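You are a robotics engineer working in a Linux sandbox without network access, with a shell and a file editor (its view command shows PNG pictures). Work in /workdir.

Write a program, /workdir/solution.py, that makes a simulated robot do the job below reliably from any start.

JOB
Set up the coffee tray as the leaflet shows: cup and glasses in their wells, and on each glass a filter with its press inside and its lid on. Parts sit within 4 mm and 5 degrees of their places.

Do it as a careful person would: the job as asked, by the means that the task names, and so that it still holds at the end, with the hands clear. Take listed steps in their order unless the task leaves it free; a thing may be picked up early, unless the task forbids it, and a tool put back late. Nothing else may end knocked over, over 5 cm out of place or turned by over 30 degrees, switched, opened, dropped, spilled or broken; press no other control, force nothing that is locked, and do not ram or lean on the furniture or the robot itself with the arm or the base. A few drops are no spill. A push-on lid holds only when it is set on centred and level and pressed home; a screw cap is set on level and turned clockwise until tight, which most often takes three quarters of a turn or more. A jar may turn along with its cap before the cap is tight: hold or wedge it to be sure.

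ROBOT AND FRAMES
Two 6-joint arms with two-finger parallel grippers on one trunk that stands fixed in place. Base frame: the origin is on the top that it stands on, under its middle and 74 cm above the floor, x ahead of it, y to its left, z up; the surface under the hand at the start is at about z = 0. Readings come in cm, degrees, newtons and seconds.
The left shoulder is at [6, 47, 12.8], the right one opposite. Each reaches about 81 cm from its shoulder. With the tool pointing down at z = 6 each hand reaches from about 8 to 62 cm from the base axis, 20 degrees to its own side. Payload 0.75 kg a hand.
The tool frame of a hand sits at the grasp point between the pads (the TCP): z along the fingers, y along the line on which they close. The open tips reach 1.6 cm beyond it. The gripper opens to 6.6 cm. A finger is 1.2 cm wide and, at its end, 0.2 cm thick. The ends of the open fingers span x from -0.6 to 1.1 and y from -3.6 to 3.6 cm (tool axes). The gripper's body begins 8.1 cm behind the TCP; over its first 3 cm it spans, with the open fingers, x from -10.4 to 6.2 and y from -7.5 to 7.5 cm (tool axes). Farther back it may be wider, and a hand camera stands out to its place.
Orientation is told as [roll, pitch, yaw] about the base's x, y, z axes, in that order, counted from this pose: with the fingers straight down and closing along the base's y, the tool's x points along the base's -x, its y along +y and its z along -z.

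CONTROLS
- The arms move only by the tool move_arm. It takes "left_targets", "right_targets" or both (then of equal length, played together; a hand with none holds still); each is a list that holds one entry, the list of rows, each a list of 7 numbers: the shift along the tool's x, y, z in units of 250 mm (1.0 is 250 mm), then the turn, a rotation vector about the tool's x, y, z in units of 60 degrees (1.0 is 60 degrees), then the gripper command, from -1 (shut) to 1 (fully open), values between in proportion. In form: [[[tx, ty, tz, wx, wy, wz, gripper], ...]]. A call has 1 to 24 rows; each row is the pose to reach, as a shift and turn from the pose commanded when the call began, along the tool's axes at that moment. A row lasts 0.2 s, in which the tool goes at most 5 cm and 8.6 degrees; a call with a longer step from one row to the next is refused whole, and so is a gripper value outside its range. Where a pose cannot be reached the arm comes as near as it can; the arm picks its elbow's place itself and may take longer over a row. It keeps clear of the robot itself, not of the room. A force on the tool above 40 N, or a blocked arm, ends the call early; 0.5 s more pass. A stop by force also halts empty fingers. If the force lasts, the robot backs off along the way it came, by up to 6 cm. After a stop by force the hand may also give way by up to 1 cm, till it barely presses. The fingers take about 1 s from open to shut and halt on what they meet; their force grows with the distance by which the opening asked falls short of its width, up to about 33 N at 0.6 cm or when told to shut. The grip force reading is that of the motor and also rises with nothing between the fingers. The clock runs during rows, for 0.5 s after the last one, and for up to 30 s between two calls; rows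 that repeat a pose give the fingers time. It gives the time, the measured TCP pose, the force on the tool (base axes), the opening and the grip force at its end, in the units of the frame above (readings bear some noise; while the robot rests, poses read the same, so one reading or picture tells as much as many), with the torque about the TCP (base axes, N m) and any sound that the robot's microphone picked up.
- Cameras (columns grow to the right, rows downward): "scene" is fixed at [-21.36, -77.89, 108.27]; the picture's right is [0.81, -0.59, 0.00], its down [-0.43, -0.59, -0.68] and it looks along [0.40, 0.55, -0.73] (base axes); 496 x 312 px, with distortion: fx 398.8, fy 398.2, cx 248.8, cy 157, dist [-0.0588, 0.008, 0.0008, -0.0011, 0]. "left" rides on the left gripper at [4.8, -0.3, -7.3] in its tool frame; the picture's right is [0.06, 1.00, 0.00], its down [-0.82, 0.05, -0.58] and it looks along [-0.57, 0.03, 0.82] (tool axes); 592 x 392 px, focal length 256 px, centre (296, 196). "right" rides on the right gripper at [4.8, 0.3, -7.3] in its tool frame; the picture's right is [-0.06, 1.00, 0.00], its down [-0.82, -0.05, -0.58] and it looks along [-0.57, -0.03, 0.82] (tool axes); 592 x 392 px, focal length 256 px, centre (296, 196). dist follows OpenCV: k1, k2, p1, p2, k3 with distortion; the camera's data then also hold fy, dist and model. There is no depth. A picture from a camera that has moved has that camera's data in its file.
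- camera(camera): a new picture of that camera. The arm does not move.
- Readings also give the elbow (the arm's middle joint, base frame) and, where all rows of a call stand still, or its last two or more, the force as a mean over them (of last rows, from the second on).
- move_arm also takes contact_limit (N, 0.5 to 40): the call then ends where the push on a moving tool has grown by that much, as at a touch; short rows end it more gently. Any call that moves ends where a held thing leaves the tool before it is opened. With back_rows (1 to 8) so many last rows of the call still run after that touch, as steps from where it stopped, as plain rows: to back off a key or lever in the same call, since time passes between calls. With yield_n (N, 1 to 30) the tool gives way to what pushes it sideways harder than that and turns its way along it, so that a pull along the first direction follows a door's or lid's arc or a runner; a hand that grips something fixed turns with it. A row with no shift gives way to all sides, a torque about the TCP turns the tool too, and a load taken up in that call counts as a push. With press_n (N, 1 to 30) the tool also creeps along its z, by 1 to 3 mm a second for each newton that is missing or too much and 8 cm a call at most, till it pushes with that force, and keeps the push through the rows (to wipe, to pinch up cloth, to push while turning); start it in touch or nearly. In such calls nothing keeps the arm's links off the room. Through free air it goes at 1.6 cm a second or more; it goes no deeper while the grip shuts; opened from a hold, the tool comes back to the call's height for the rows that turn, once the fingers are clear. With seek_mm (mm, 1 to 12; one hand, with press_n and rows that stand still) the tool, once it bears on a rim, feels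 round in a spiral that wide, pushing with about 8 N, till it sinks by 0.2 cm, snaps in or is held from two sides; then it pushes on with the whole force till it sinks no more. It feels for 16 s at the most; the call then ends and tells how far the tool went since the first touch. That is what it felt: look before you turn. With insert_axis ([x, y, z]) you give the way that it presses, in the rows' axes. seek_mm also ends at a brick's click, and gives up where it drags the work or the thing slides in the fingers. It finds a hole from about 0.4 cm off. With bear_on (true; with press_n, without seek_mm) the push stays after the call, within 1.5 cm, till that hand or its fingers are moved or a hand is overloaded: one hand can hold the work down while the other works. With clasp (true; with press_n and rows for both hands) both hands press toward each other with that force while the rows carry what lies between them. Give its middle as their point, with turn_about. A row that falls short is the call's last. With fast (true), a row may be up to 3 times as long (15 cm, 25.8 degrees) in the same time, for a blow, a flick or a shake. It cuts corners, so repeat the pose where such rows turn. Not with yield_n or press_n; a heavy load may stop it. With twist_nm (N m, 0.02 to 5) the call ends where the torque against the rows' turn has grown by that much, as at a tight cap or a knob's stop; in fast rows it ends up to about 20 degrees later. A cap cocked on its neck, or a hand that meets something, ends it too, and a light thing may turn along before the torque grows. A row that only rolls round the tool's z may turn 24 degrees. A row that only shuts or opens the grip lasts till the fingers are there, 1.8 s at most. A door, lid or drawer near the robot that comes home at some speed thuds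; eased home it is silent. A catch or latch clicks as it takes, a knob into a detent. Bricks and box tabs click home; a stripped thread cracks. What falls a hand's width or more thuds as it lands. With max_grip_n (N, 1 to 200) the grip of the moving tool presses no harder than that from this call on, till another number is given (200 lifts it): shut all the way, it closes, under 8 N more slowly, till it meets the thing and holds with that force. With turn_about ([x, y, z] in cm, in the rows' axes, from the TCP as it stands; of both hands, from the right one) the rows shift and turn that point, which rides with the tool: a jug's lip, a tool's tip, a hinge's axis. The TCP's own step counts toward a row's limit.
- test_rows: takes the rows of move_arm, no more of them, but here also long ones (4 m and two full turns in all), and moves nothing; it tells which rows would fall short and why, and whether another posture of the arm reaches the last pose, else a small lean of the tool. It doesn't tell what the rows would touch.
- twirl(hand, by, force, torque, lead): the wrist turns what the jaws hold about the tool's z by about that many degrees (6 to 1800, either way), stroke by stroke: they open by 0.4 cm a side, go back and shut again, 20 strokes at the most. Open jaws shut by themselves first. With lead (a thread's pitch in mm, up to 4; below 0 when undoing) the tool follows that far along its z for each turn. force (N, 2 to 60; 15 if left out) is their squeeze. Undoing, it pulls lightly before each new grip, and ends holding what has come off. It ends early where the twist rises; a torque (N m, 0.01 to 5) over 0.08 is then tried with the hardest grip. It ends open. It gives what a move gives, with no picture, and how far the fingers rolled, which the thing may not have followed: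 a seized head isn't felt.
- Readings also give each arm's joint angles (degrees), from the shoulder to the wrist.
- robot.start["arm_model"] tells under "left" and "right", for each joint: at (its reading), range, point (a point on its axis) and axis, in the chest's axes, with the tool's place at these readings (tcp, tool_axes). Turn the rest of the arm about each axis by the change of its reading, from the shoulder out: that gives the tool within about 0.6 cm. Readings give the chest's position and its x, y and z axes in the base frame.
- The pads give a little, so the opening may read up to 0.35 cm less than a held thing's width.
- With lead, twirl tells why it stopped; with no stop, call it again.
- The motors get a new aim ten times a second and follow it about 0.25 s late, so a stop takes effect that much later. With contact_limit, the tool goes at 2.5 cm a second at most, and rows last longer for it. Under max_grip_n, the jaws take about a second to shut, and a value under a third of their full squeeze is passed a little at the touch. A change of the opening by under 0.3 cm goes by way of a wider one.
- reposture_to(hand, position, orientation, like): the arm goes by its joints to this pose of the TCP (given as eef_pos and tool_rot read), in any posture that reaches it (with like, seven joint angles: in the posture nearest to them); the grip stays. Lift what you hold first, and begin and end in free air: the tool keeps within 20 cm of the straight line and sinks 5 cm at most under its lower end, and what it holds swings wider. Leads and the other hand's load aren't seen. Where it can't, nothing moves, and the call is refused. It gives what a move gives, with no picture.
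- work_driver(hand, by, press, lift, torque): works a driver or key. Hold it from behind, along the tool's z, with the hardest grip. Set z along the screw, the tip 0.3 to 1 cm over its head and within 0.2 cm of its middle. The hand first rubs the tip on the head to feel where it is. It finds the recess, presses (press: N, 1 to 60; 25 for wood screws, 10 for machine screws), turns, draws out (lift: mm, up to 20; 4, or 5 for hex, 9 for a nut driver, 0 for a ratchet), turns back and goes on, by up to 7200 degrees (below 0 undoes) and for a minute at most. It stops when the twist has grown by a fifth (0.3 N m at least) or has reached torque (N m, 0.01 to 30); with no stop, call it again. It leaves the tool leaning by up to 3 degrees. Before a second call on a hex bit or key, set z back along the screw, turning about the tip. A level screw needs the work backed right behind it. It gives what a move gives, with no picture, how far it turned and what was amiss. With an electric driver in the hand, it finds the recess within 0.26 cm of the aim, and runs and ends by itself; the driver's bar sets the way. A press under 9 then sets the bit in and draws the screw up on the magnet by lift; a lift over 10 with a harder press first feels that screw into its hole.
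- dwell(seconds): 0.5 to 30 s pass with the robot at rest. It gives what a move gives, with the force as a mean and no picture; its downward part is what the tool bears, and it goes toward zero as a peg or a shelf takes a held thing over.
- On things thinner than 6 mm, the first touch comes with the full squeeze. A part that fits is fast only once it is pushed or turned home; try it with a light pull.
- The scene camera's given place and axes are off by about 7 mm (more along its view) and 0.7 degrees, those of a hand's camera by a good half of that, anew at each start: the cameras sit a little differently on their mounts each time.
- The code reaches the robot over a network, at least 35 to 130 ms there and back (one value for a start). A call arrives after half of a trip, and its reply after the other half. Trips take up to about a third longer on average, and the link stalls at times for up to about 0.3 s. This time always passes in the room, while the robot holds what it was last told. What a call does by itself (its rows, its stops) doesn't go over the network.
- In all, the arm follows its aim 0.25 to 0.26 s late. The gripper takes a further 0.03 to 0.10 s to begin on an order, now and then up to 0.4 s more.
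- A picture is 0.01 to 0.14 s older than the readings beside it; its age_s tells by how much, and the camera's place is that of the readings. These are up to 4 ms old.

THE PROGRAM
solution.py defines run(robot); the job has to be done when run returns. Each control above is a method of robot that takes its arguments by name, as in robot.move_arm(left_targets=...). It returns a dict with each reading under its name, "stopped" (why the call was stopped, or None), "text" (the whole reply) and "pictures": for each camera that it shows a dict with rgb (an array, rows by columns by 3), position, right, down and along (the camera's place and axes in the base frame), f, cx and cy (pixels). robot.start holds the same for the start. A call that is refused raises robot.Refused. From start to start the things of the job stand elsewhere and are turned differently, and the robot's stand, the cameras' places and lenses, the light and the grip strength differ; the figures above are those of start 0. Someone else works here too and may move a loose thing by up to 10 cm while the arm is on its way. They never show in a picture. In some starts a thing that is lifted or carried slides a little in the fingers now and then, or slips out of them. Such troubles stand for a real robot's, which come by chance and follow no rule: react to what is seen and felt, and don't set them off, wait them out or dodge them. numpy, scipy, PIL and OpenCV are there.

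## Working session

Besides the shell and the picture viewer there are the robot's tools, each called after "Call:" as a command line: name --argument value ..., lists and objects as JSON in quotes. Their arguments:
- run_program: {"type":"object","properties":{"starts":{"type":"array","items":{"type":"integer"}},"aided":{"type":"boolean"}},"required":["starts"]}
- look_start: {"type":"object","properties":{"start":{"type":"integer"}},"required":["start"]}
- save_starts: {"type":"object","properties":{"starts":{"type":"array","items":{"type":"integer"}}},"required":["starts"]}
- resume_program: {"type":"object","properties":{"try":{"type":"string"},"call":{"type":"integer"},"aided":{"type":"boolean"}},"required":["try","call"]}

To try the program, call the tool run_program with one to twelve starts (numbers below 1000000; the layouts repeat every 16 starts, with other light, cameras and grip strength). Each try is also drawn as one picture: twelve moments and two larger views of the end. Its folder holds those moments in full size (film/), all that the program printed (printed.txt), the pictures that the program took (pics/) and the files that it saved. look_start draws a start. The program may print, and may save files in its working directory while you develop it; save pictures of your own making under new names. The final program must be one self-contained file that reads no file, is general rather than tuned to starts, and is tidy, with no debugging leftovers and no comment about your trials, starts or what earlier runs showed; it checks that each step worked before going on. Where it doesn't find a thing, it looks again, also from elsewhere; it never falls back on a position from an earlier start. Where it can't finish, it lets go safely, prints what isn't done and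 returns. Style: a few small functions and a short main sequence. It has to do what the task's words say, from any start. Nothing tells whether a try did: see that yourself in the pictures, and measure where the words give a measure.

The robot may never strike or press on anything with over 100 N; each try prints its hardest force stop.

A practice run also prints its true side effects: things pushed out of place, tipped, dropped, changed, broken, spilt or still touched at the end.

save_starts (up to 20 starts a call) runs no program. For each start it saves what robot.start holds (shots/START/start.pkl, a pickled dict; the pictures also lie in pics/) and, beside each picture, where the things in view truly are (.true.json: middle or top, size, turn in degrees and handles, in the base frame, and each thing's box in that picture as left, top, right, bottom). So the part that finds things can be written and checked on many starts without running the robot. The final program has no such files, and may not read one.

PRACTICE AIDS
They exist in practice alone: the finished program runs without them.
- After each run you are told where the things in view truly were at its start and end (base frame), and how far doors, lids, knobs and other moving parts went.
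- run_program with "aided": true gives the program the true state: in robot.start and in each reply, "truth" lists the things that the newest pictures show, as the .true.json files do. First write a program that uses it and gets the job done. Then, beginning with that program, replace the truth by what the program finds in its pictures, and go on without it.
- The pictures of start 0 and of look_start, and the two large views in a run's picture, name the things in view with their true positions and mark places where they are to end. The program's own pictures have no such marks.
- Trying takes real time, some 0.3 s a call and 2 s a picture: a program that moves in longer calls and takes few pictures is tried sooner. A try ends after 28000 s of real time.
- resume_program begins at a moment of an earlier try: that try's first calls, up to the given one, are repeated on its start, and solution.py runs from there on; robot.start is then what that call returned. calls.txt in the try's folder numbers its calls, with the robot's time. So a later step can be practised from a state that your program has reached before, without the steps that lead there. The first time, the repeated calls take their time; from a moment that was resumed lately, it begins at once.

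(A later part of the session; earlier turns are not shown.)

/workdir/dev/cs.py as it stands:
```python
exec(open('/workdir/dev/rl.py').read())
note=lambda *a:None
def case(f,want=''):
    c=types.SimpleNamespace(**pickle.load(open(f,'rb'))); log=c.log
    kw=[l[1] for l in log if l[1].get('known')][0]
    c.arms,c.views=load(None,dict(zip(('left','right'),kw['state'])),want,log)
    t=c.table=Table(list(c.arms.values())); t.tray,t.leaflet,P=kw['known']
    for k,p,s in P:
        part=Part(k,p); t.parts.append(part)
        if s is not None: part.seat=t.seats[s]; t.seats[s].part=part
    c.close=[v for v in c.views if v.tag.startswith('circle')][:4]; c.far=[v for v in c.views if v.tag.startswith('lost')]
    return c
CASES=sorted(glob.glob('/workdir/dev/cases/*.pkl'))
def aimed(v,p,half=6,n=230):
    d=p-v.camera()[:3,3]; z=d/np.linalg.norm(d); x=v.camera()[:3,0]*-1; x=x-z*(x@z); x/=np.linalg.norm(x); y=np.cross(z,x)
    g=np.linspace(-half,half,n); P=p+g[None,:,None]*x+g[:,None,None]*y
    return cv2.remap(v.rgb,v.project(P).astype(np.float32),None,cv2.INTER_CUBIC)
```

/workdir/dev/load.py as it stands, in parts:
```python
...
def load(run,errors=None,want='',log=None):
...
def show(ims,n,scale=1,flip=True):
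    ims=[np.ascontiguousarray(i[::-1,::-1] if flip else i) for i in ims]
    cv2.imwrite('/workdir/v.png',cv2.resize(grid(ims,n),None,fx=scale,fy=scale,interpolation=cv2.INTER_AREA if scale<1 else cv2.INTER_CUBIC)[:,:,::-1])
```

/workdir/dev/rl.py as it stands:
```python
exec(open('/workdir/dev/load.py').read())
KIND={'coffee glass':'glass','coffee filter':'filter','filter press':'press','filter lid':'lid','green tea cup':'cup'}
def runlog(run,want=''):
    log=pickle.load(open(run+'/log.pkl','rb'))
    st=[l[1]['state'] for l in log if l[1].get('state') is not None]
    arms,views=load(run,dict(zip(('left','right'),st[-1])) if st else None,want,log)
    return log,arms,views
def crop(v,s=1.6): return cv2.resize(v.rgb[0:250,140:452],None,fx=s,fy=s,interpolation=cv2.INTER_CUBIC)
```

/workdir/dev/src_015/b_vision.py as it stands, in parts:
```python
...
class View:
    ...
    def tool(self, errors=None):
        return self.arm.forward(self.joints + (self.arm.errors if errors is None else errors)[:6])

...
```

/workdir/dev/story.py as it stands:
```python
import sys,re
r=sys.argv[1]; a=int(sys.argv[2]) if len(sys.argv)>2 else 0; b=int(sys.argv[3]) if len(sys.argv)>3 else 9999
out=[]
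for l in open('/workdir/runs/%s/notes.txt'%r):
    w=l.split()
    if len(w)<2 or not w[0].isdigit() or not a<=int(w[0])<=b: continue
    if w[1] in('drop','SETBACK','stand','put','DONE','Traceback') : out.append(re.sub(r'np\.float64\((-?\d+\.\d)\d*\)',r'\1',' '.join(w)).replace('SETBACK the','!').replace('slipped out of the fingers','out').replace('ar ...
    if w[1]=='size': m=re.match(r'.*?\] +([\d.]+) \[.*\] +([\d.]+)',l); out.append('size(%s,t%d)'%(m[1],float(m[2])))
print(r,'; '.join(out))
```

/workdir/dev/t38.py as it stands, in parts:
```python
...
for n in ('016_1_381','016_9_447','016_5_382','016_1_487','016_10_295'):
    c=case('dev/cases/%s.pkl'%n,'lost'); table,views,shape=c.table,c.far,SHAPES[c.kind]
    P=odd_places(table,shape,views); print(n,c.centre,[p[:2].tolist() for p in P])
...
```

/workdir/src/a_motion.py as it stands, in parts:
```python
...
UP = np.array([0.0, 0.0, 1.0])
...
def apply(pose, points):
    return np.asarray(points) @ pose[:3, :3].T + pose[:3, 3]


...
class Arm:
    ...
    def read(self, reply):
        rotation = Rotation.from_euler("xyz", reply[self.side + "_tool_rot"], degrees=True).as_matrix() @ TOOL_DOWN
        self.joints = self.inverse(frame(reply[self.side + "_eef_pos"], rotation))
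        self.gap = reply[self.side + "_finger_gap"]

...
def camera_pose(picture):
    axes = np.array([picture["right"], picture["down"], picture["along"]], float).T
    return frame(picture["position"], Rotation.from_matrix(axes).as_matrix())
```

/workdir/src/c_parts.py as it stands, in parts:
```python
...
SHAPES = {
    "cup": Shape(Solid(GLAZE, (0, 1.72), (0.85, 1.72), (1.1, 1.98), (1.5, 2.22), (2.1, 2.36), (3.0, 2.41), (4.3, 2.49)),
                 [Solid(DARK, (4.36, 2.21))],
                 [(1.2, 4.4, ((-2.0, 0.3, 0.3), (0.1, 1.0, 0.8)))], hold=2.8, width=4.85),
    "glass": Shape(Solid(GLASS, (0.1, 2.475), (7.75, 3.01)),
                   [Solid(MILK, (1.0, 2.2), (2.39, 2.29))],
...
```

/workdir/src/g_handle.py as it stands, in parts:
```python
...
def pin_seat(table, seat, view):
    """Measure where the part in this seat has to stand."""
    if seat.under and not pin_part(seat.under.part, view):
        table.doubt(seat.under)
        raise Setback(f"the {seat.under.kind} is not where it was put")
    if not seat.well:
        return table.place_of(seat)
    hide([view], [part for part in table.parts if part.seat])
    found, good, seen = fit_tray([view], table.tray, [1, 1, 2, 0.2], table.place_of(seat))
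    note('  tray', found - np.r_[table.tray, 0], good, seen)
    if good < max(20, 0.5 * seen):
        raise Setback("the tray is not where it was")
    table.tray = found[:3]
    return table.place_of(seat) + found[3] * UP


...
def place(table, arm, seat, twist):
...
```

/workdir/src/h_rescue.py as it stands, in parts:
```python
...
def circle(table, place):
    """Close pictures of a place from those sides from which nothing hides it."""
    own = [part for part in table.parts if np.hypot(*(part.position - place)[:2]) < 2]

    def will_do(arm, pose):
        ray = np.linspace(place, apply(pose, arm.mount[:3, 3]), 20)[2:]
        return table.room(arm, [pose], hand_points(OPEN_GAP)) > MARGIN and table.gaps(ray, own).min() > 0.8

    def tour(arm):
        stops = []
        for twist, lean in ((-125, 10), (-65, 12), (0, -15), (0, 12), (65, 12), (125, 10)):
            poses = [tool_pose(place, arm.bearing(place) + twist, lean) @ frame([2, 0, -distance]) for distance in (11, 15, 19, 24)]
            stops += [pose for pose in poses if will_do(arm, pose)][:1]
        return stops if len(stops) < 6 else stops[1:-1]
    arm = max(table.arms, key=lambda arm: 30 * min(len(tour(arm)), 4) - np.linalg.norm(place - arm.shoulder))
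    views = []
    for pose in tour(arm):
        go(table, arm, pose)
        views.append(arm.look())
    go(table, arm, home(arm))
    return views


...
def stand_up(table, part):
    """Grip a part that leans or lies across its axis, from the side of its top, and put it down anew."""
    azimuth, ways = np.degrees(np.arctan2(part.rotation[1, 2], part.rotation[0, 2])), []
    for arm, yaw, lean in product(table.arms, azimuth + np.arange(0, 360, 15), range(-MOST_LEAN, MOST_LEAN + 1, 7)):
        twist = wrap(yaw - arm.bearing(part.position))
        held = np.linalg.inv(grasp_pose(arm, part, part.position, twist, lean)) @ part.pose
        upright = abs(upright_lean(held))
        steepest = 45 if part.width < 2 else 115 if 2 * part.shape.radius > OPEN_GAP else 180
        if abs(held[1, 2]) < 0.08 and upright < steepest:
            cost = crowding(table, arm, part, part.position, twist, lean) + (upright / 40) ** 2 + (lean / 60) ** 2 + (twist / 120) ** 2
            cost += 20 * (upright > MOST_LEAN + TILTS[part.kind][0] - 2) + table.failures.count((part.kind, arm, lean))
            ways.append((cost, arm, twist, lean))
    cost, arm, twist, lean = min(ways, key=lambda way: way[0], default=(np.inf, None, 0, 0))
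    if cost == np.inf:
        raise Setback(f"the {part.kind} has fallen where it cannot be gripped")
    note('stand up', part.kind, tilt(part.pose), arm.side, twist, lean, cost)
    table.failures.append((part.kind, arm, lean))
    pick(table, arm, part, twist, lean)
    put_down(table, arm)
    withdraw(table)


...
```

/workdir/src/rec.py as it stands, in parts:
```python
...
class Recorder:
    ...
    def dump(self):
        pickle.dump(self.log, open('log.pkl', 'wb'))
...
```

```bash
cd /workdir; for s in 0 7 11 12; do python3 dev/story.py 017_start$s | sed 's/size(0\.[0-4][0-9]*,t[0-9]*); //g; s/has fallen where it cannot be gripped/nogrip/g; s/is not where it was/notthere/g' | cut -c1-1100; echo; done; python3 dev/ev.py 017 | cut -c1-70
cat > dev/t40.py <<'E'
exec(open('/workdir/dev/rl.py').read())
def shots(run,a,b,kind,n=4,half=8,tags=('circle',)):
    log=pickle.load(open('runs/'+run+'/log.pkl','rb')); st=[l[1]['state'] for l in log if l[1].get('state') is not None][-1]
    arms,views=load(None,dict(zip(('left','right'),st)),'',[log[0]]+log[a:b]); out=[]
    for v in [v for v in views if v.tag.split()[0] in tags][-n:]:
        T=[t for t in v.truth if KIND.get(t['name'])==kind and (t['tilt']>3 or 4<t['centre'][2]<10)]
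        p=np.array(T[0]['centre']) if T else apply(v.tool(),[-2,0,11]); out.append(aimed(v,p,half,190))
        if T: last=(T[0]['centre'],T[0]['tilt'])
    print(run,a,kind,locals().get('last'))
    return (out+[np.zeros((190,190,3),np.uint8)]*n)[:n]
exec(open('/workdir/dev/cs.py').read().split('CASES=')[1].split('\n',1)[1])
if __name__=='__main__':
    ims=[]
    for run,b,kind in (('017_start1',551,'press'),('017_start1',784,'lid'),('017_start3',633,'press'),('017_start3',1350,'lid'),('017_start4',487,'press'),('017_start6',522,'press')): ims+=shots(run,b-14,b,kind)
    show(ims,8,flip=False)
E
python3 dev/t40.py
```

```text
017_start0 75 drop [13, 4.85]; 80 ! cup out; size(0.94,t0); 168 drop [7, 5.65]; 172 ! glass out; size(0.96,t0); size(0.86,t0); 307 drop [6, 5.15]; 311 ! filter out; size(0.98,t0); size(0.85,t21); 393 stand up filter 21.95 right -68.26 -14 0.42; 403 put down filter 7.93 7.93 (2.2, ([ 36., -20., 0.]), 0); 493 drop [14, 1.15]; 496 ! press out; size(0.9,t0); size(0.59,t116); 578 stand up press 116.48 right -150.04 42 9.63; 591 put down press -74.66 -42.0 (0.9, ([ 32., -20., 0.]), -45); 667 drop [15, 1.45]; 670 ! lid out; size(0.97,t1); size(0.61,t142); 725 stand up lid 142.87 left 20.53 42 29.51; 729 ! lid notthere; size(0.97,t0); size(0.97,t0); 895 DONE

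017_start7 76 drop [19, 4.85]; 83 ! cup out; 138 ! glass notthere; size(0.95,t0); size(0.93,t0); 208 drop [16, 5.65]; 213 ! glass out; size(0.95,t0); size(0.95,t0); 340 drop [7, 5.15]; 344 ! filter out; size(0.97,t0); size(0.98,t11); 405 stand up filter 11.66 right -63.24 -7 0.3; 415 put down filter 3.53 3.53 (1.4, ([ 40., -20., 0.]), 0); 493 drop [13, 1.15]; 498 ! press out; size(0.9,t0); size(0.66,t116); 578 ! press nogrip; size(0.89,t0); size(0.63,t115); 654 ! press nogrip; size(0.89,t0); size(0.62,t115); 730 ! press nogrip; size(0.9,t0); size(0.64,t118); 806 ! press nogrip; size(0.9,t0); size(0.63,t118); 882 ! press nogrip; size(0.89,t0); size(0.63,t115); 958 ! press nogrip; size(0.9,t0); size(0.62,t114); 1034 ! press nogrip; size(0.89,t0); size(0.67,t117); 1110 ! press nogrip; size(0.9,t0); size(0.62,t118); 1186 ! press nogrip; size(0.9,t0); size(0.64,t118); 1262 ! press nogrip; size(0.9,t0); size(0.63,t118); 1338 ! press nogrip

017_start11 73 drop [14, 4.85]; 78 ! cup out; size(0.91,t0); 174 drop [9, 5.65]; 178 ! glass out; size(0.88,t0); size(0.93,t0); 301 drop [9, 5.15]; 305 ! filter out; size(0.97,t0); 413 SETBACK a filter was not found; size(0.98,t0); 518 SETBACK a filter was not found; size(0.98,t0); 623 SETBACK a filter was not found; size(0.97,t0); 728 SETBACK a filter was not found; size(0.97,t0); 833 SETBACK a filter was not found; size(0.98,t0); 938 SETBACK a filter was not found; size(0.97,t0); 1043 SETBACK a filter was not found; size(0.97,t0); 1148 SETBACK a filter was not found; size(0.98,t0); 1253 SETBACK a filter was not found; size(0.98,t0); 1358 SETBACK a filter was not found; size(0.97,t0); 1463 SETBACK a filter was not found; size(0.97,t0); 1568 SETBACK a filter was not found; size(0.97,t0); 1673 SETBACK a filter was not found

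017_start12 75 drop [12, 4.85]; 80 ! cup out; size(0.76,t73); 144 stand up cup 73.27 right 88.74 35 1.89; 155 put down cup -40.04 -40.04 (1.2, ([36., -8., 0.]), 90); 218 drop [14, 5.65]; 222 ! glass out; size(0.89,t0); size(0.98,t22); 283 stand up glass 22.88 left -75.73 14 0.5; 294 put down glass -8.66 -8.66 (2.1, ([44., 12., 0.]), 0); 370 drop [14, 5.15]; 375 ! filter out; size(0.96,t1); 500 SETBACK a filter was not found; size(0.96,t0); 610 SETBACK a filter was not found; size(0.94,t1); 731 SETBACK a filter was not found; size(0.96,t0); 852 SETBACK a filter was not found; size(0.97,t0); 962 SETBACK a filter was not found; size(0.96,t1); 1083 SETBACK a filter was not found; size(0.96,t0); 1204 SETBACK a filter was not found; size(0.95,t1); 1314 SETBACK a filter was not found; size(0.97,t0); 1435 SETBACK a filter was not found; size(0.95,t1); 1556 SETBACK a filter was not found; size(0.95,t1); 1666 SETBACK a filter was not found; size(0.95,t0); 1787 SETBACK a filter was not found; size(0.94,t1); 1908 SETBACK a filter was not found

0 9 g1.4 f1.4 p2.0 l2.0 g0.7 f0.5 p1.4 l0.5 c1.5 | 80  cup slipped out
1 7 g1.3 f0.9 p2.8 g0.5 f1.1 p1.5 c0.1 | 75  cup slipped out of the fi
3 7 g1.3 f1.3 p0.4 g1.6 f2.2 p3.0 c1.4 | 80  cup slipped out of the fi
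4 5 g1.1 f0.1 g1.1 f2.0 c2.0 | 83  cup slipped out of the fingers; 149
6 5 g1.3 f3.2 g0.6 f1.0 c1.1 | 78  cup slipped out of the fingers; 137
7 5 g1.1 f0.1 g0.5 f1.5 c0.1 | 83  cup slipped out of the fingers; 138
11 3 g1.0 g1.6 c0.5 | 78  cup slipped out of the fingers; 178  glass s
12 3 g0.4 g0.1 c0.8 | 80  cup slipped out of the fingers; 222  glass s
017_start1 537 press None
017_start1 770 lid ([48.3, -16.3, 1.7], 133)
017_start3 619 press ([42.5, 15.2, 2.7], 37)
017_start3 1336 lid ([26.9, 11.8, 3.3], 133)
017_start4 473 press None
017_start6 508 press ([33.2, 3.8, 7.1], 0)
```

View /workdir/v.png

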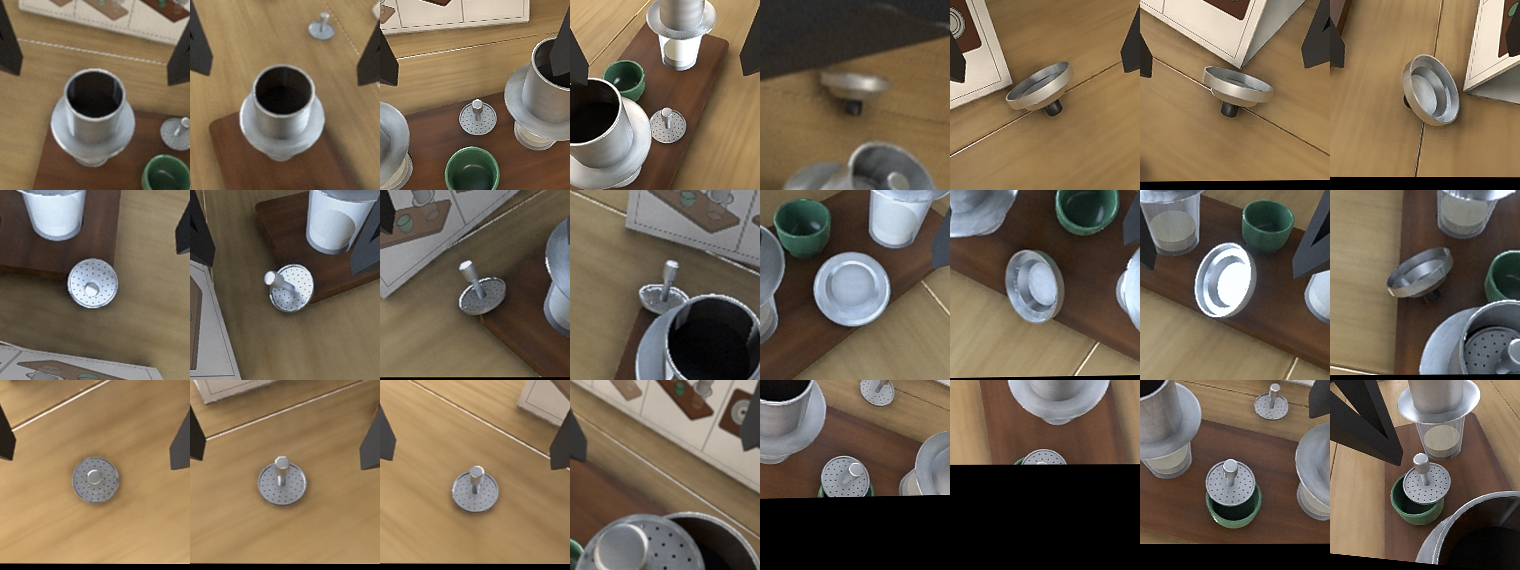

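```bash
cd /workdir; awk '$1>=784 && $1<=793' runs/017_start1/notes.txt | cut -c1-80;  awk '$1>=1170 && $1<=1177' runs/017_start1/notes.txt | cut -c1-80; awk '$1>=305 && $1<=413' runs/017_start11/notes.txt | grep size | cut -c1-90; awk '$1>=375 && $1<=500' runs/017_start12/notes.txt | grep size | cut -c1-90
cat > dev/mk2.py <<'E'
# cases from a recovery run: every circle with a part near its aim
exec(open('/workdir/dev/rl.py').read())
import re
for run in sys.argv[1:]:
    log=pickle.load(open('runs/'+run+'/log.pkl','rb')); done=[]; kind=None
    for l in open('runs/'+run+'/notes.txt'):
        m=re.match(r'\d+ +sits (\w+)|\d+ SETBACK (?:the|a) (cup|glass|filter|press|lid)',l)
        if m and m[2]: kind=m[2]
        m=re.match(r'(\d+) +size \[(.*?)\]',l)
        if not m: continue
        i=int(m[1]); place=np.array(m[2].split(),float); a=i-1; moves=0; cams=[]
        while log[a][1]['tag']=='circle':
            if log[a][0]=='camera':
                v=log[a][2]['pictures'][log[a][1]['camera']]; d=place+2.5*UP-v['position']; P=camera_pose(v); loc=d@P[:3,:3]
                if loc[2]<0 or np.hypot(loc[0]/loc[2],loc[1]/loc[2]+.27)>.2: break
                cams.append(a)
            a-=1
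        T=[t for c in cams for t in log[c][2]['truth'] if KIND.get(t['name'])==kind and np.hypot(*(t['centre']-place)[:2])<4.5]
        if not T or not cams: continue
        t=T[0]; key=(kind,round(t['centre'][0]),round(t['centre'][1]),t['tilt']//8,round(place[2]/3))
        if key in done or (t['tilt']<3 and abs(t['centre'][2]-SHAPES[kind].height/2)<.3): continue
        done.append(key); sub=[log[0]]+[(n,kw,o if n=='camera' else {k:v for k,v in o.items() if k!='pictures'}) for n,kw,o in log[min(cams)-1:i]]
        name='%s_%d'%(run.replace('start',''),i); print(name,kind,t['centre'],t['tilt'],place,len(cams))
        pickle.dump(dict(log=sub,kind=kind,centre=np.array(t['centre']),tilt=t['tilt'],name=name,place=place),open('dev/cases/%s.pkl'%name,'wb'))
    del log
E
for s in 0 1 3 4 6 7 11 12; do python3 dev/mk2.py 017_start$s; done; sed -i "s/if v.tag.startswith('circle')\]\[:4\]/if v.tag.startswith('circle')][:4 if '016_' in f else 9]/" dev/cs.py
```

```text
784   size [ 48.5 -15.5   0. ] 0.6 [ 49.25 -16.12   2.88] 133.7
784 stand up lid 133.7 right -26.59 42 9.63
787   pin lid [ 0.12 -0.01  0.  ] 0.35
787   over 0 [0.23 0.16 0.4 ]
789   pin lid [ 0.19 -0.03 -0.16] 0.45
789   over 1 [-0.22  0.05  0.18]
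791   pin lid [0.03 0.03 0.02] 0.42
791   over 2 [ 0.05 -0.03 -0.01]
793   pin lid [0.09 0.05 0.15] 0.24
793 SETBACK the lid is not where it was
1170   size [ 44.  -23.5   0. ] 0.77 [ 43.73 -23.4    2.79] 132.76
1170 stand up lid 132.76 right -82.87 -42 6.11
1173   pin lid [-0.08 -0.04  0.05] 0.4
1173   over 0 [0.24 0.31 0.19]
1175   pin lid [ 0.02 -0.   -0.03] 0.36
1175   over 1 [-0.11 -0.08  0.02]
1177   pin lid [-0.03  0.08 -0.16] 0.0
1177 SETBACK the lid is not where it was
356   size [36.17 21.47  0.  ] 0.97 [36.23 21.48 -0.01] 0.41
366   size [ 29.89 -12.78   7.9 ] 0.13 [ 25.71 -14.08  13.02] 110.86
375   size [35.45  3.28  7.9 ] 0.07 [35.42  5.77 13.34] 122.46
388   size [ 35. -16.   0.] 0.17 [ 33.27 -16.59   5.77] 143.64
399   size [16.  61.5  0. ] 0.26 [15.82 60.02  3.36] 39.53
413   size [29.08 -3.5   3.8 ] 0.36 [29.77 -2.2  10.79] 167.63
427   size [ 31.85 -22.7    0.  ] 0.96 [ 31.79 -22.73   0.05] 1.01
438   size [27.88  6.66  7.9 ] 0.13 [27.12  7.5  13.41] 128.5
449   size [17.88 -7.09  7.9 ] 0.1 [15.9  -3.89 13.74] 94.67
458   size [35. 30.  0.] 0.16 [34.93 32.27  5.8 ] 163.75
468   size [ 12.5 -62.    0. ] 0.04 [ 16.88 -63.36   7.31] 129.0
478   size [12.5 61.5  0. ] 0.07 [11.92 63.62  5.97] 95.3
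489   size [  0. -62.   0.] 0.04 [  1.78 -63.     7.56] 139.96
500   size [25.95 -2.45  3.8 ] 0.29 [26.91 -0.79 10.41] 159.98
017_0_131 cup [31.2, -1.4, 3.8] 0 [31.57 -1.57  0.  ] 3
017_0_393 filter [43.0, -12.0, 3.6] 22 [ 42.  -12.5   0. ] 4
017_0_578 press [33.5, -17.2, 1.4] 116 [ 33.  -18.5   0. ] 4
017_0_809 lid [34.7, -7.5, 3.3] 0 [34.5 -8.   0. ] 4
017_1_140 cup [16.0, -21.3, 2.3] 72 [ 16. -21.   0.] 4
017_1_551 press [35.1, -2.7, 3.5] 0 [34.5 -2.5  0. ] 2
017_1_784 lid [48.3, -16.3, 1.7] 133 [ 48.5 -15.5   0. ] 3
017_1_870 lid [48.2, -17.3, 1.7] 133 [ 48.  -17.5   0. ] 4
017_1_1170 lid [44.7, -24.4, 1.6] 132 [ 44.  -23.5   0. ] 4
017_1_1585 lid [44.5, -24.6, 1.7] 133 [ 43.5 -24.    0. ] 4
017_3_235 glass [38.9, 11.9, 5.5] 0 [ 39.61  11.47   0.  ] 4
017_3_500 filter [37.2, 10.5, 11.5] 0 [ 35.94   9.45   7.9 ] 5
017_3_633 press [42.5, 15.2, 2.7] 37 [ 42.72  14.67   0.  ] 4
017_3_1351 lid [26.9, 11.8, 3.3] 133 [ 28.  12.   0.] 6
017_4_210 glass [43.9, -15.0, 5.5] 0 [ 44.46 -15.15   0.  ] 4
017_4_338 filter [50.1, -21.8, 3.3] 11 [ 49.61 -22.51  -0.  ] 4
017_4_543 press [42.9, -11.8, 15.6] 0 [ 43.75 -13.94  10.5 ] 3
017_6_522 press [33.2, 3.8, 7.1] 0 [ 36.5   5.    0. ] 2
017_6_769 press [33.2, 3.8, 7.1] 0 [ 32.05   3.3    3.8 ] 3
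017_7_278 glass [36.8, -7.2, 5.5] 0 [36.74 -6.97  0.  ] 5
017_7_405 filter [42.3, -12.7, 3.3] 11 [ 41.81 -12.66   0.  ] 4
017_7_578 press [26.3, -12.6, 1.4] 116 [ 25.5 -12.5   0. ] 4
017_11_131 cup [32.7, -5.6, 3.8] 0 [32.98 -4.63  0.  ] 4
017_11_388 filter [34.6, -17.2, 4.2] 89 [ 35. -16.   0.] 5
017_12_144 cup [33.8, -6.7, 2.3] 72 [34.  -6.5  0. ] 4
017_12_283 glass [35.4, 12.3, 4.5] 22 [ 35.23  11.34   0.  ] 4
017_12_458 filter [34.6, 31.2, 3.4] 108 [ 35.  30.   0.] 4
```

```bash
cd /workdir; ls; wc -l src/*.py; cat build.sh; cat src/a_motion.py src/b_vision.py
```

```text
build.sh
dev
m_left.png
m_right.png
m_scene.png
pics
runs
shots
solution.py
src
start0
v.png
  192 src/a_motion.py
  131 src/b_vision.py
  211 src/c_parts.py
  113 src/d_tray.py
  162 src/e_room.py
   90 src/f_survey.py
  213 src/g_handle.py
  183 src/h_rescue.py
   61 src/i_main.py
   36 src/rec.py
 1392 total
cd /workdir; cat src/[a-i]_*.py src/rec.py > solution.py
from collections import namedtuple
from itertools import product

import cv2
import numpy as np
from scipy.optimize import least_squares
from scipy.spatial.transform import Rotation

# ---------------------------------------------------------------- geometry (cm, degrees)

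UP = np.array([0.0, 0.0, 1.0])
TOOL_DOWN = np.diag([-1.0, 1.0, -1.0])
WRIST_TO_TOOL = np.array([[0.0, 0.0, 1.0], [0.0, 1.0, 0.0], [-1.0, 0.0, 0.0]])
UPPER_ARM, FOREARM, HAND = np.array([6.0, 0.0, 30.0]), 30.0, 20.0
JOINT_LOW = np.array([-170, -98, 28, -100, 20, -165])     # well inside the limits and off the singular postures
JOINT_HIGH = np.array([170, 68, 172, 100, 122, 165])
OPEN_GAP = 6.6


def turn(axis, degrees):
    c, s = np.cos(np.radians(degrees)), np.sin(np.radians(degrees))
    i, j = {"x": (1, 2), "y": (2, 0), "z": (0, 1)}[axis]
    matrix = np.eye(3)
    matrix[i, i], matrix[i, j], matrix[j, i], matrix[j, j] = c, -s, s, c
    return matrix


def frame(position, rotation=np.eye(3)):
    pose = np.eye(4)
    pose[:3, :3], pose[:3, 3] = rotation, position
    return pose


def nudge(six):
    """The pose made of a shift and a rotation vector."""
    return frame(six[:3], cv2.Rodrigues(np.radians(six[3:]))[0])


def six_of(pose):
    return np.r_[pose[:3, 3], Rotation.from_matrix(pose[:3, :3]).as_rotvec(degrees=True)]


def apply(pose, points):
    return np.asarray(points) @ pose[:3, :3].T + pose[:3, 3]


def lifted(pose, height):
    return frame(height * UP) @ pose


def tilt(pose):
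    return np.degrees(np.arccos(np.clip(pose[2, 2], -1, 1)))


def tool_pose(position, yaw, lean=0.0):
    """Fingers closing level, the camera facing `yaw`, the fingertips leaning ahead by `lean`."""
    return frame(position, turn("z", yaw) @ turn("y", -lean) @ TOOL_DOWN)


def heading(yaw):
    return turn("z", yaw)[:, 0]


def wrap(degrees):
    return (degrees + 180) % 360 - 180


# ---------------------------------------------------------------- the arms

class Setback(Exception):
    """A step did not work out."""


class Arm:
    """One arm. All its poses are true poses: the readings put right by the calibration."""

    def __init__(self, robot, side):
        self.robot, self.side, self.sign = robot, side, 1 if side == "right" else -1
        start = robot.start
        self.shoulder = np.add(start["chest position"], start["arm_model"][side]["point"][1])
        self.errors = np.zeros(12)        # joint offsets, then the camera's shift and turn on its mount
        self.gap_asked = OPEN_GAP
        self.load, self.held = None, None      # the part in the fingers, and its pose in the tool's frame
        self.read(start)
        self.mount = np.linalg.inv(self.forward(self.joints)) @ camera_pose(start["pictures"][side])

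    def forward(self, q):
        rotation = turn("z", self.sign * q[0]) @ turn("y", q[1])
        position = self.shoulder + rotation @ UPPER_ARM
        rotation = rotation @ turn("y", q[2] - 90)
        position = position + FOREARM * rotation[:, 0]
        rotation = rotation @ turn("x", self.sign * q[3]) @ turn("y", q[4]) @ turn("x", self.sign * q[5])
        return frame(position + HAND * rotation[:, 0], rotation @ WRIST_TO_TOOL)

    def inverse(self, pose):
        wrist = pose[:3, 3] - HAND * pose[:3, 2] - self.shoulder
        upper, span = np.linalg.norm(UPPER_ARM), np.linalg.norm(wrist)
        cosines = [(span ** 2 - upper ** 2 - FOREARM ** 2) / (2 * upper * FOREARM),
                   (span ** 2 + upper ** 2 - FOREARM ** 2) / (2 * upper * span)]
        bend, lift = np.degrees(np.arccos(np.clip(cosines, -1, 1)))
        swing, drop, crook = np.degrees(np.arctan2([wrist[1], np.hypot(*wrist[:2]), UPPER_ARM[0]],
                                                   [wrist[0], wrist[2], UPPER_ARM[2]]))
        m = (turn("z", swing) @ turn("y", drop - lift + bend - 90)).T @ pose[:3, :3] @ WRIST_TO_TOOL.T
        roll, pitch, spin = np.degrees(np.arctan2([m[1, 0], np.hypot(*m[1:, 0]), m[0, 1]], [-m[2, 0], m[0, 0], m[0, 2]]))
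        return np.array([self.sign * swing, drop - lift - crook, bend + crook, self.sign * roll, pitch, self.sign * spin])

    def joints_for(self, pose):
        return self.inverse(pose) - self.errors[:6]

    def can_reach(self, pose):
        q = self.joints_for(pose)
        return bool(np.all((q > JOINT_LOW) & (q < JOINT_HIGH)))

    @property
    def pose(self):
        return self.forward(self.joints + self.errors[:6])

    def bearing(self, point):
        return np.degrees(np.arctan2(point[1] - self.shoulder[1], point[0] - self.shoulder[0]))

    def station(self, bearing, radius, height, twist=0.0, lean=0.0):
        """A pose given round the shoulder; `twist` is the yaw counted from the bearing."""
        return tool_pose(np.r_[(self.shoulder + radius * heading(bearing))[:2], height], bearing + twist, lean)

    def polar(self, pose):
        position, bearing = pose[:3, 3], self.bearing(pose[:3, 3])
        yaw = np.degrees(np.arctan2(-pose[0, 1], pose[1, 1]))
        lean = np.degrees(np.arctan2(-pose[2, 0], -pose[2, 2]))
        return np.array([bearing, np.hypot(*(position - self.shoulder)[:2]), position[2], wrap(yaw - bearing), lean])

    def read(self, reply):
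        rotation = Rotation.from_euler("xyz", reply[self.side + "_tool_rot"], degrees=True).as_matrix() @ TOOL_DOWN
        self.joints = self.inverse(frame(reply[self.side + "_eef_pos"], rotation))
        self.gap = reply[self.side + "_finger_gap"]

    def play(self, poses):
        """Go through these poses, a row each, or several where the step is long."""
        while poses:
            here, rows = np.linalg.inv(self.forward(self.joints)), [np.zeros(6)]
            while poses and len(rows) < 18:
                step = six_of(here @ self.forward(self.joints_for(poses[0])))
                share = max(np.linalg.norm((step - rows[-1])[:3]) / 4.5, np.linalg.norm((step - rows[-1])[3:]) / 7.8, 1)
                rows.append(rows[-1] + (step - rows[-1]) / share)
                poses = poses[1:] if share == 1 else poses
            grip = 2 * self.gap_asked / OPEN_GAP - 1
            rows = [[*(row / np.repeat([25, 60], 3)).tolist(), float(grip)] for row in rows[1:]]
            reply = self.robot.move_arm(**{self.side + "_targets": [rows]})
            self.read(reply)
            if self.load and self.gap < self.load.width - 0.6:
                lost, self.load = self.load, None
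                raise Setback(f"the {lost.kind} slipped out of the fingers")
            if reply["stopped"]:
                raise Setback(f"the {self.side} arm was stopped: {reply['stopped']}")

    def arc(self, start, goal):
        """Poses along an eased arc round the shoulder, a row apart."""
        a, b = self.polar(start), self.polar(goal)
        travel = np.hypot(np.radians(b[0] - a[0]) * max(a[1], b[1]), np.hypot(*(b - a)[1:3]))
        turning = np.hypot(b[0] + b[3] - a[0] - a[3], b[4] - a[4])
        count = int(max(travel / 3.5, turning / 6.5)) + 3
        speed = np.minimum(1, np.minimum(np.arange(count) + 1, count - np.arange(count)) / 2.5)
        return [self.station(*(a + share * (b - a))) for share in np.cumsum(speed) / speed.sum()]

    def travel(self, *stops):
        self.play([pose for start, goal in zip((self.pose, *stops), stops) for pose in self.arc(start, goal)])

    def rise(self, height, pace=0.8):
        self.play([lifted(self.pose, step) for step in np.linspace(0, height, int(abs(height) / pace) + 2)[1:]])

    def aside(self, goal):
        return turn("z", self.bearing(goal[:3, 3])) @ [-1.5, -1.5 * self.sign, 1.5]

    def swoop(self, goal, drop=1.5):
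        """Come to `goal` from aside and above, the last `drop` straight down. All joints then slide the same
        way each time, so their friction repeats and the miss that one swoop reads is made good by the next."""
        offsets = [drop * UP + share * self.aside(goal) for share in (0.5, 1, 1, 2 / 3, 1 / 3)]
        offsets += [height * UP for height in np.linspace(drop, 0, int(drop / 0.5) + 1)]
        self.play([frame(offset) @ goal for offset in offsets])

    def grip(self, gap):
        self.gap_asked = gap
        self.play([self.pose] * 3)

    def look(self):
        view = View(self, self.robot.camera(camera=self.side)["pictures"][self.side])
        self.joints = view.joints
        return view


def camera_pose(picture):
    axes = np.array([picture["right"], picture["down"], picture["along"]], float).T
    return frame(picture["position"], Rotation.from_matrix(axes).as_matrix())


# ---------------------------------------------------------------- pictures

LIGHT, GREY, GREEN = 0, 1, 2      # the layers of a picture: log brightness, log blue/red, log green/red
BY_FINGER, BY_THING = 1, 2        # what hides a pixel
EDGE_STRENGTH = 0.05
WIDE = (20, 14, 9, 5, 3, 2, 2)    # how far, in pixels, the rounds of a fit seek edges
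FINGER = np.array([[-2.27, 0.61, -4.4], [-0.09, 0.01, 1.6], [0.9, 0.01, 1.59], [0.9, 0.17, 1.59], [1.42, 1.22, -0.91],
                   [-2.8, 0.7, -5.9], [2.2, 4.6, -3.0], [2.2, 4.6, -6.0]])      # corners; y counts from the pad


class View:
    """One picture of a hand camera."""

    def __init__(self, arm, picture):
        self.arm, self.gap = arm, arm.gap
        self.joints = arm.inverse(camera_pose(picture) @ np.linalg.inv(arm.mount))
        self.focal, self.centre = picture["f"], np.array([picture["cx"], picture["cy"]]) - 0.5
        self.rgb = picture["rgb"]
        red, green, blue = np.moveaxis(np.log(cv2.GaussianBlur(picture["rgb"].astype(np.float32), (0, 0), 0.7) + 12), 2, 0)
        self.layers = np.dstack([green, blue - red, green - red])
        self.hidden = np.zeros(red.shape, np.uint8)
        self.hide_fingers()

    def fingers(self):
        return [(FINGER + [0, self.gap / 2, 0]) * [1, side, 1] for side in (1, -1)]

    def hide_fingers(self):
        self.hidden[:] = 0
        for corners in self.fingers():
            self.hide(apply(self.tool(), corners), 3, BY_FINGER)

    def tool(self, errors=None):
        return self.arm.forward(self.joints + (self.arm.errors if errors is None else errors)[:6])

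    def camera(self, errors=None):
        return self.tool(errors) @ self.arm.mount @ nudge((self.arm.errors if errors is None else errors)[6:])

    def project(self, points, camera=None):
        camera = self.camera() if camera is None else camera
        local = (points - camera[:3, 3]) @ camera[:3, :3]
        return self.focal * local[..., :2] / np.maximum(local[..., 2:], 0.3) + self.centre

    def hide(self, points, margin, by=BY_THING):
        """Leave out what lies behind the convex body that these points span."""
        hull = cv2.convexHull(np.round(self.project(points)).astype(np.int32))
        cv2.fillConvexPoly(self.hidden, hull, by)
        cv2.polylines(self.hidden, [hull], True, by, 2 * margin)

    def before_fingers(self, points, camera):
        return apply(self.arm.mount @ np.linalg.inv(camera), points)[:, 2:] < 1.9

    def sample(self, pixels, before_fingers=False):
        """The layers at these pixels, and whether each is in plain sight."""
        pixels = pixels.astype(np.float32)
        values = cv2.remap(self.layers, pixels, None, cv2.INTER_LINEAR, borderMode=cv2.BORDER_REPLICATE)
        return values, cv2.remap(self.hidden, pixels, None, cv2.INTER_NEAREST, borderValue=BY_THING) <= BY_FINGER * before_fingers

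    def from_above(self, xs, ys, height):
        """The picture laid on the level plane at this height; rows go along y, columns along x."""
        return self.sample(self.project(np.dstack([*np.meshgrid(xs, ys), np.full((len(ys), len(xs)), height)])))

    def table_colour(self):
        values, seen = self.from_above(np.arange(0.0, 60), np.arange(-55.0, 55), 0)
        return np.median(values[seen], axis=0) if seen.any() else np.zeros(3)


# An outline is an array of rows [point, direction, contrast]. The contrast weighs the layers so that their sum
# grows from the left of the direction to its right, which for a ring is from the inside to the outside.

def ring(radius, height, contrast, centre=(0.0, 0.0), count=48):
    angles = np.linspace(0, 2 * np.pi, count, endpoint=False)
    c, s, zero = np.cos(angles), np.sin(angles), np.zeros(count)
    return np.c_[centre[0] + radius * c, centre[1] + radius * s, zero + height, -s, c, zero, np.tile(contrast, (count, 1))]


def line(start, end, contrast, count):
    along = np.subtract(end, start) / np.linalg.norm(np.subtract(end, start))
    return np.c_[np.linspace(start, end, count), np.tile([*along, *contrast], (count, 1))]


def placed(outline, pose):
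    return np.c_[apply(pose, outline[:, :3]), outline[:, 3:6] @ pose[:3, :3].T, outline[:, 6:]]


def trace(view, camera, outline):
    """The outline's pixels and its normals in the picture."""
    pixels = view.project(outline[:, :3], camera)
    along = view.project(outline[:, :3] + 0.01 * outline[:, 3:6], camera) - pixels
    return pixels, along[:, ::-1] * [-1, 1] / (np.linalg.norm(along, axis=1, keepdims=True) + 1e-9)


def find_edges(view, camera, outline, reach):
    """For each point of the outline the best edge within `reach` pixels: its pixel, normal, strength and visibility."""
    pixels, normals = trace(view, camera, outline)
    along = normals[:, ::-1] * [1, -1]
    steps = np.arange(-reach - 1.5, reach + 1.6, 0.5)
    lines = pixels[:, None] + steps[:, None] * normals[:, None]
    before_fingers = view.before_fingers(outline[:, :3], camera)
    samples = [view.sample(lines + aside * along[:, None], before_fingers) for aside in (0, -1.2, 1.2)]
    profile = np.einsum("nsk,nk->ns", sum(values for values, _ in samples) / 3, outline[:, 6:])
    in_sight = samples[0][1]
    rise = np.where(in_sight[:, 4:] & in_sight[:, :-4], profile[:, 4:] - profile[:, :-4], 0)
    best = 1 + (rise * (1 - 0.4 * (steps[2:-2] / (reach + 0.5)) ** 2))[:, 1:-1].argmax(1)
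    before, peak, after = (rise[np.arange(len(rise)), best + k] for k in (-1, 0, 1))
    offset = steps[2:-2][best] + 0.5 * np.clip((after - before) / (2 * np.maximum(2 * peak - before - after, 1e-6)), -1, 1)
    return pixels + offset[:, None] * normals, normals, peak, in_sight[:, len(steps) // 2]


def fit(sights, start, spread, reaches, prior=None):
    """Find the numbers x that lay outlines on the edges in pictures. `sights(x)` lists (view, camera pose, outline);
    `spread` is how far x is expected from `prior`. Returns x, how many points lie on an edge and how many are in sight."""
    def pixels(x):
        return np.vstack([view.project(outline[:, :3], camera) for view, camera, outline in sights(x)])
    x, spread = np.array(start, float), np.array(spread, float)
    prior = x.copy() if prior is None else prior
    for reach in reaches:
        found = [find_edges(*sight, reach) for sight in sights(x) if len(sight[2])]
        if not found:
            return x, 0, 0
        edges, normals, strength, seen = map(np.concatenate, zip(*found))
        trust, base = seen * np.clip(strength / EDGE_STRENGTH - 0.5, 0, 1), pixels(x)
        slopes = np.array([((pixels(x + 1e-3 * unit) - base) * normals).sum(1) for unit in np.diag(spread)]).T * 1e3
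        gaps, step = ((edges - base) * normals).sum(1), np.zeros(len(x))
        for scale in np.geomspace(reach, max(0.15 * reach, 0.4), 5):
            weights = trust / (1 + ((gaps - slopes @ step) / scale) ** 2) ** 2 / max(2 * scale, 1.5) ** 2
            step = np.linalg.solve(slopes.T @ (slopes * weights[:, None]) + np.eye(len(x)),
                                   slopes.T @ (weights * gaps) - (x - prior) / spread)
        x = x + step * spread
    return x, int(np.sum((np.abs(gaps - slopes @ step) < 0.8) & (trust > 0.5))), int(seen.sum())
```

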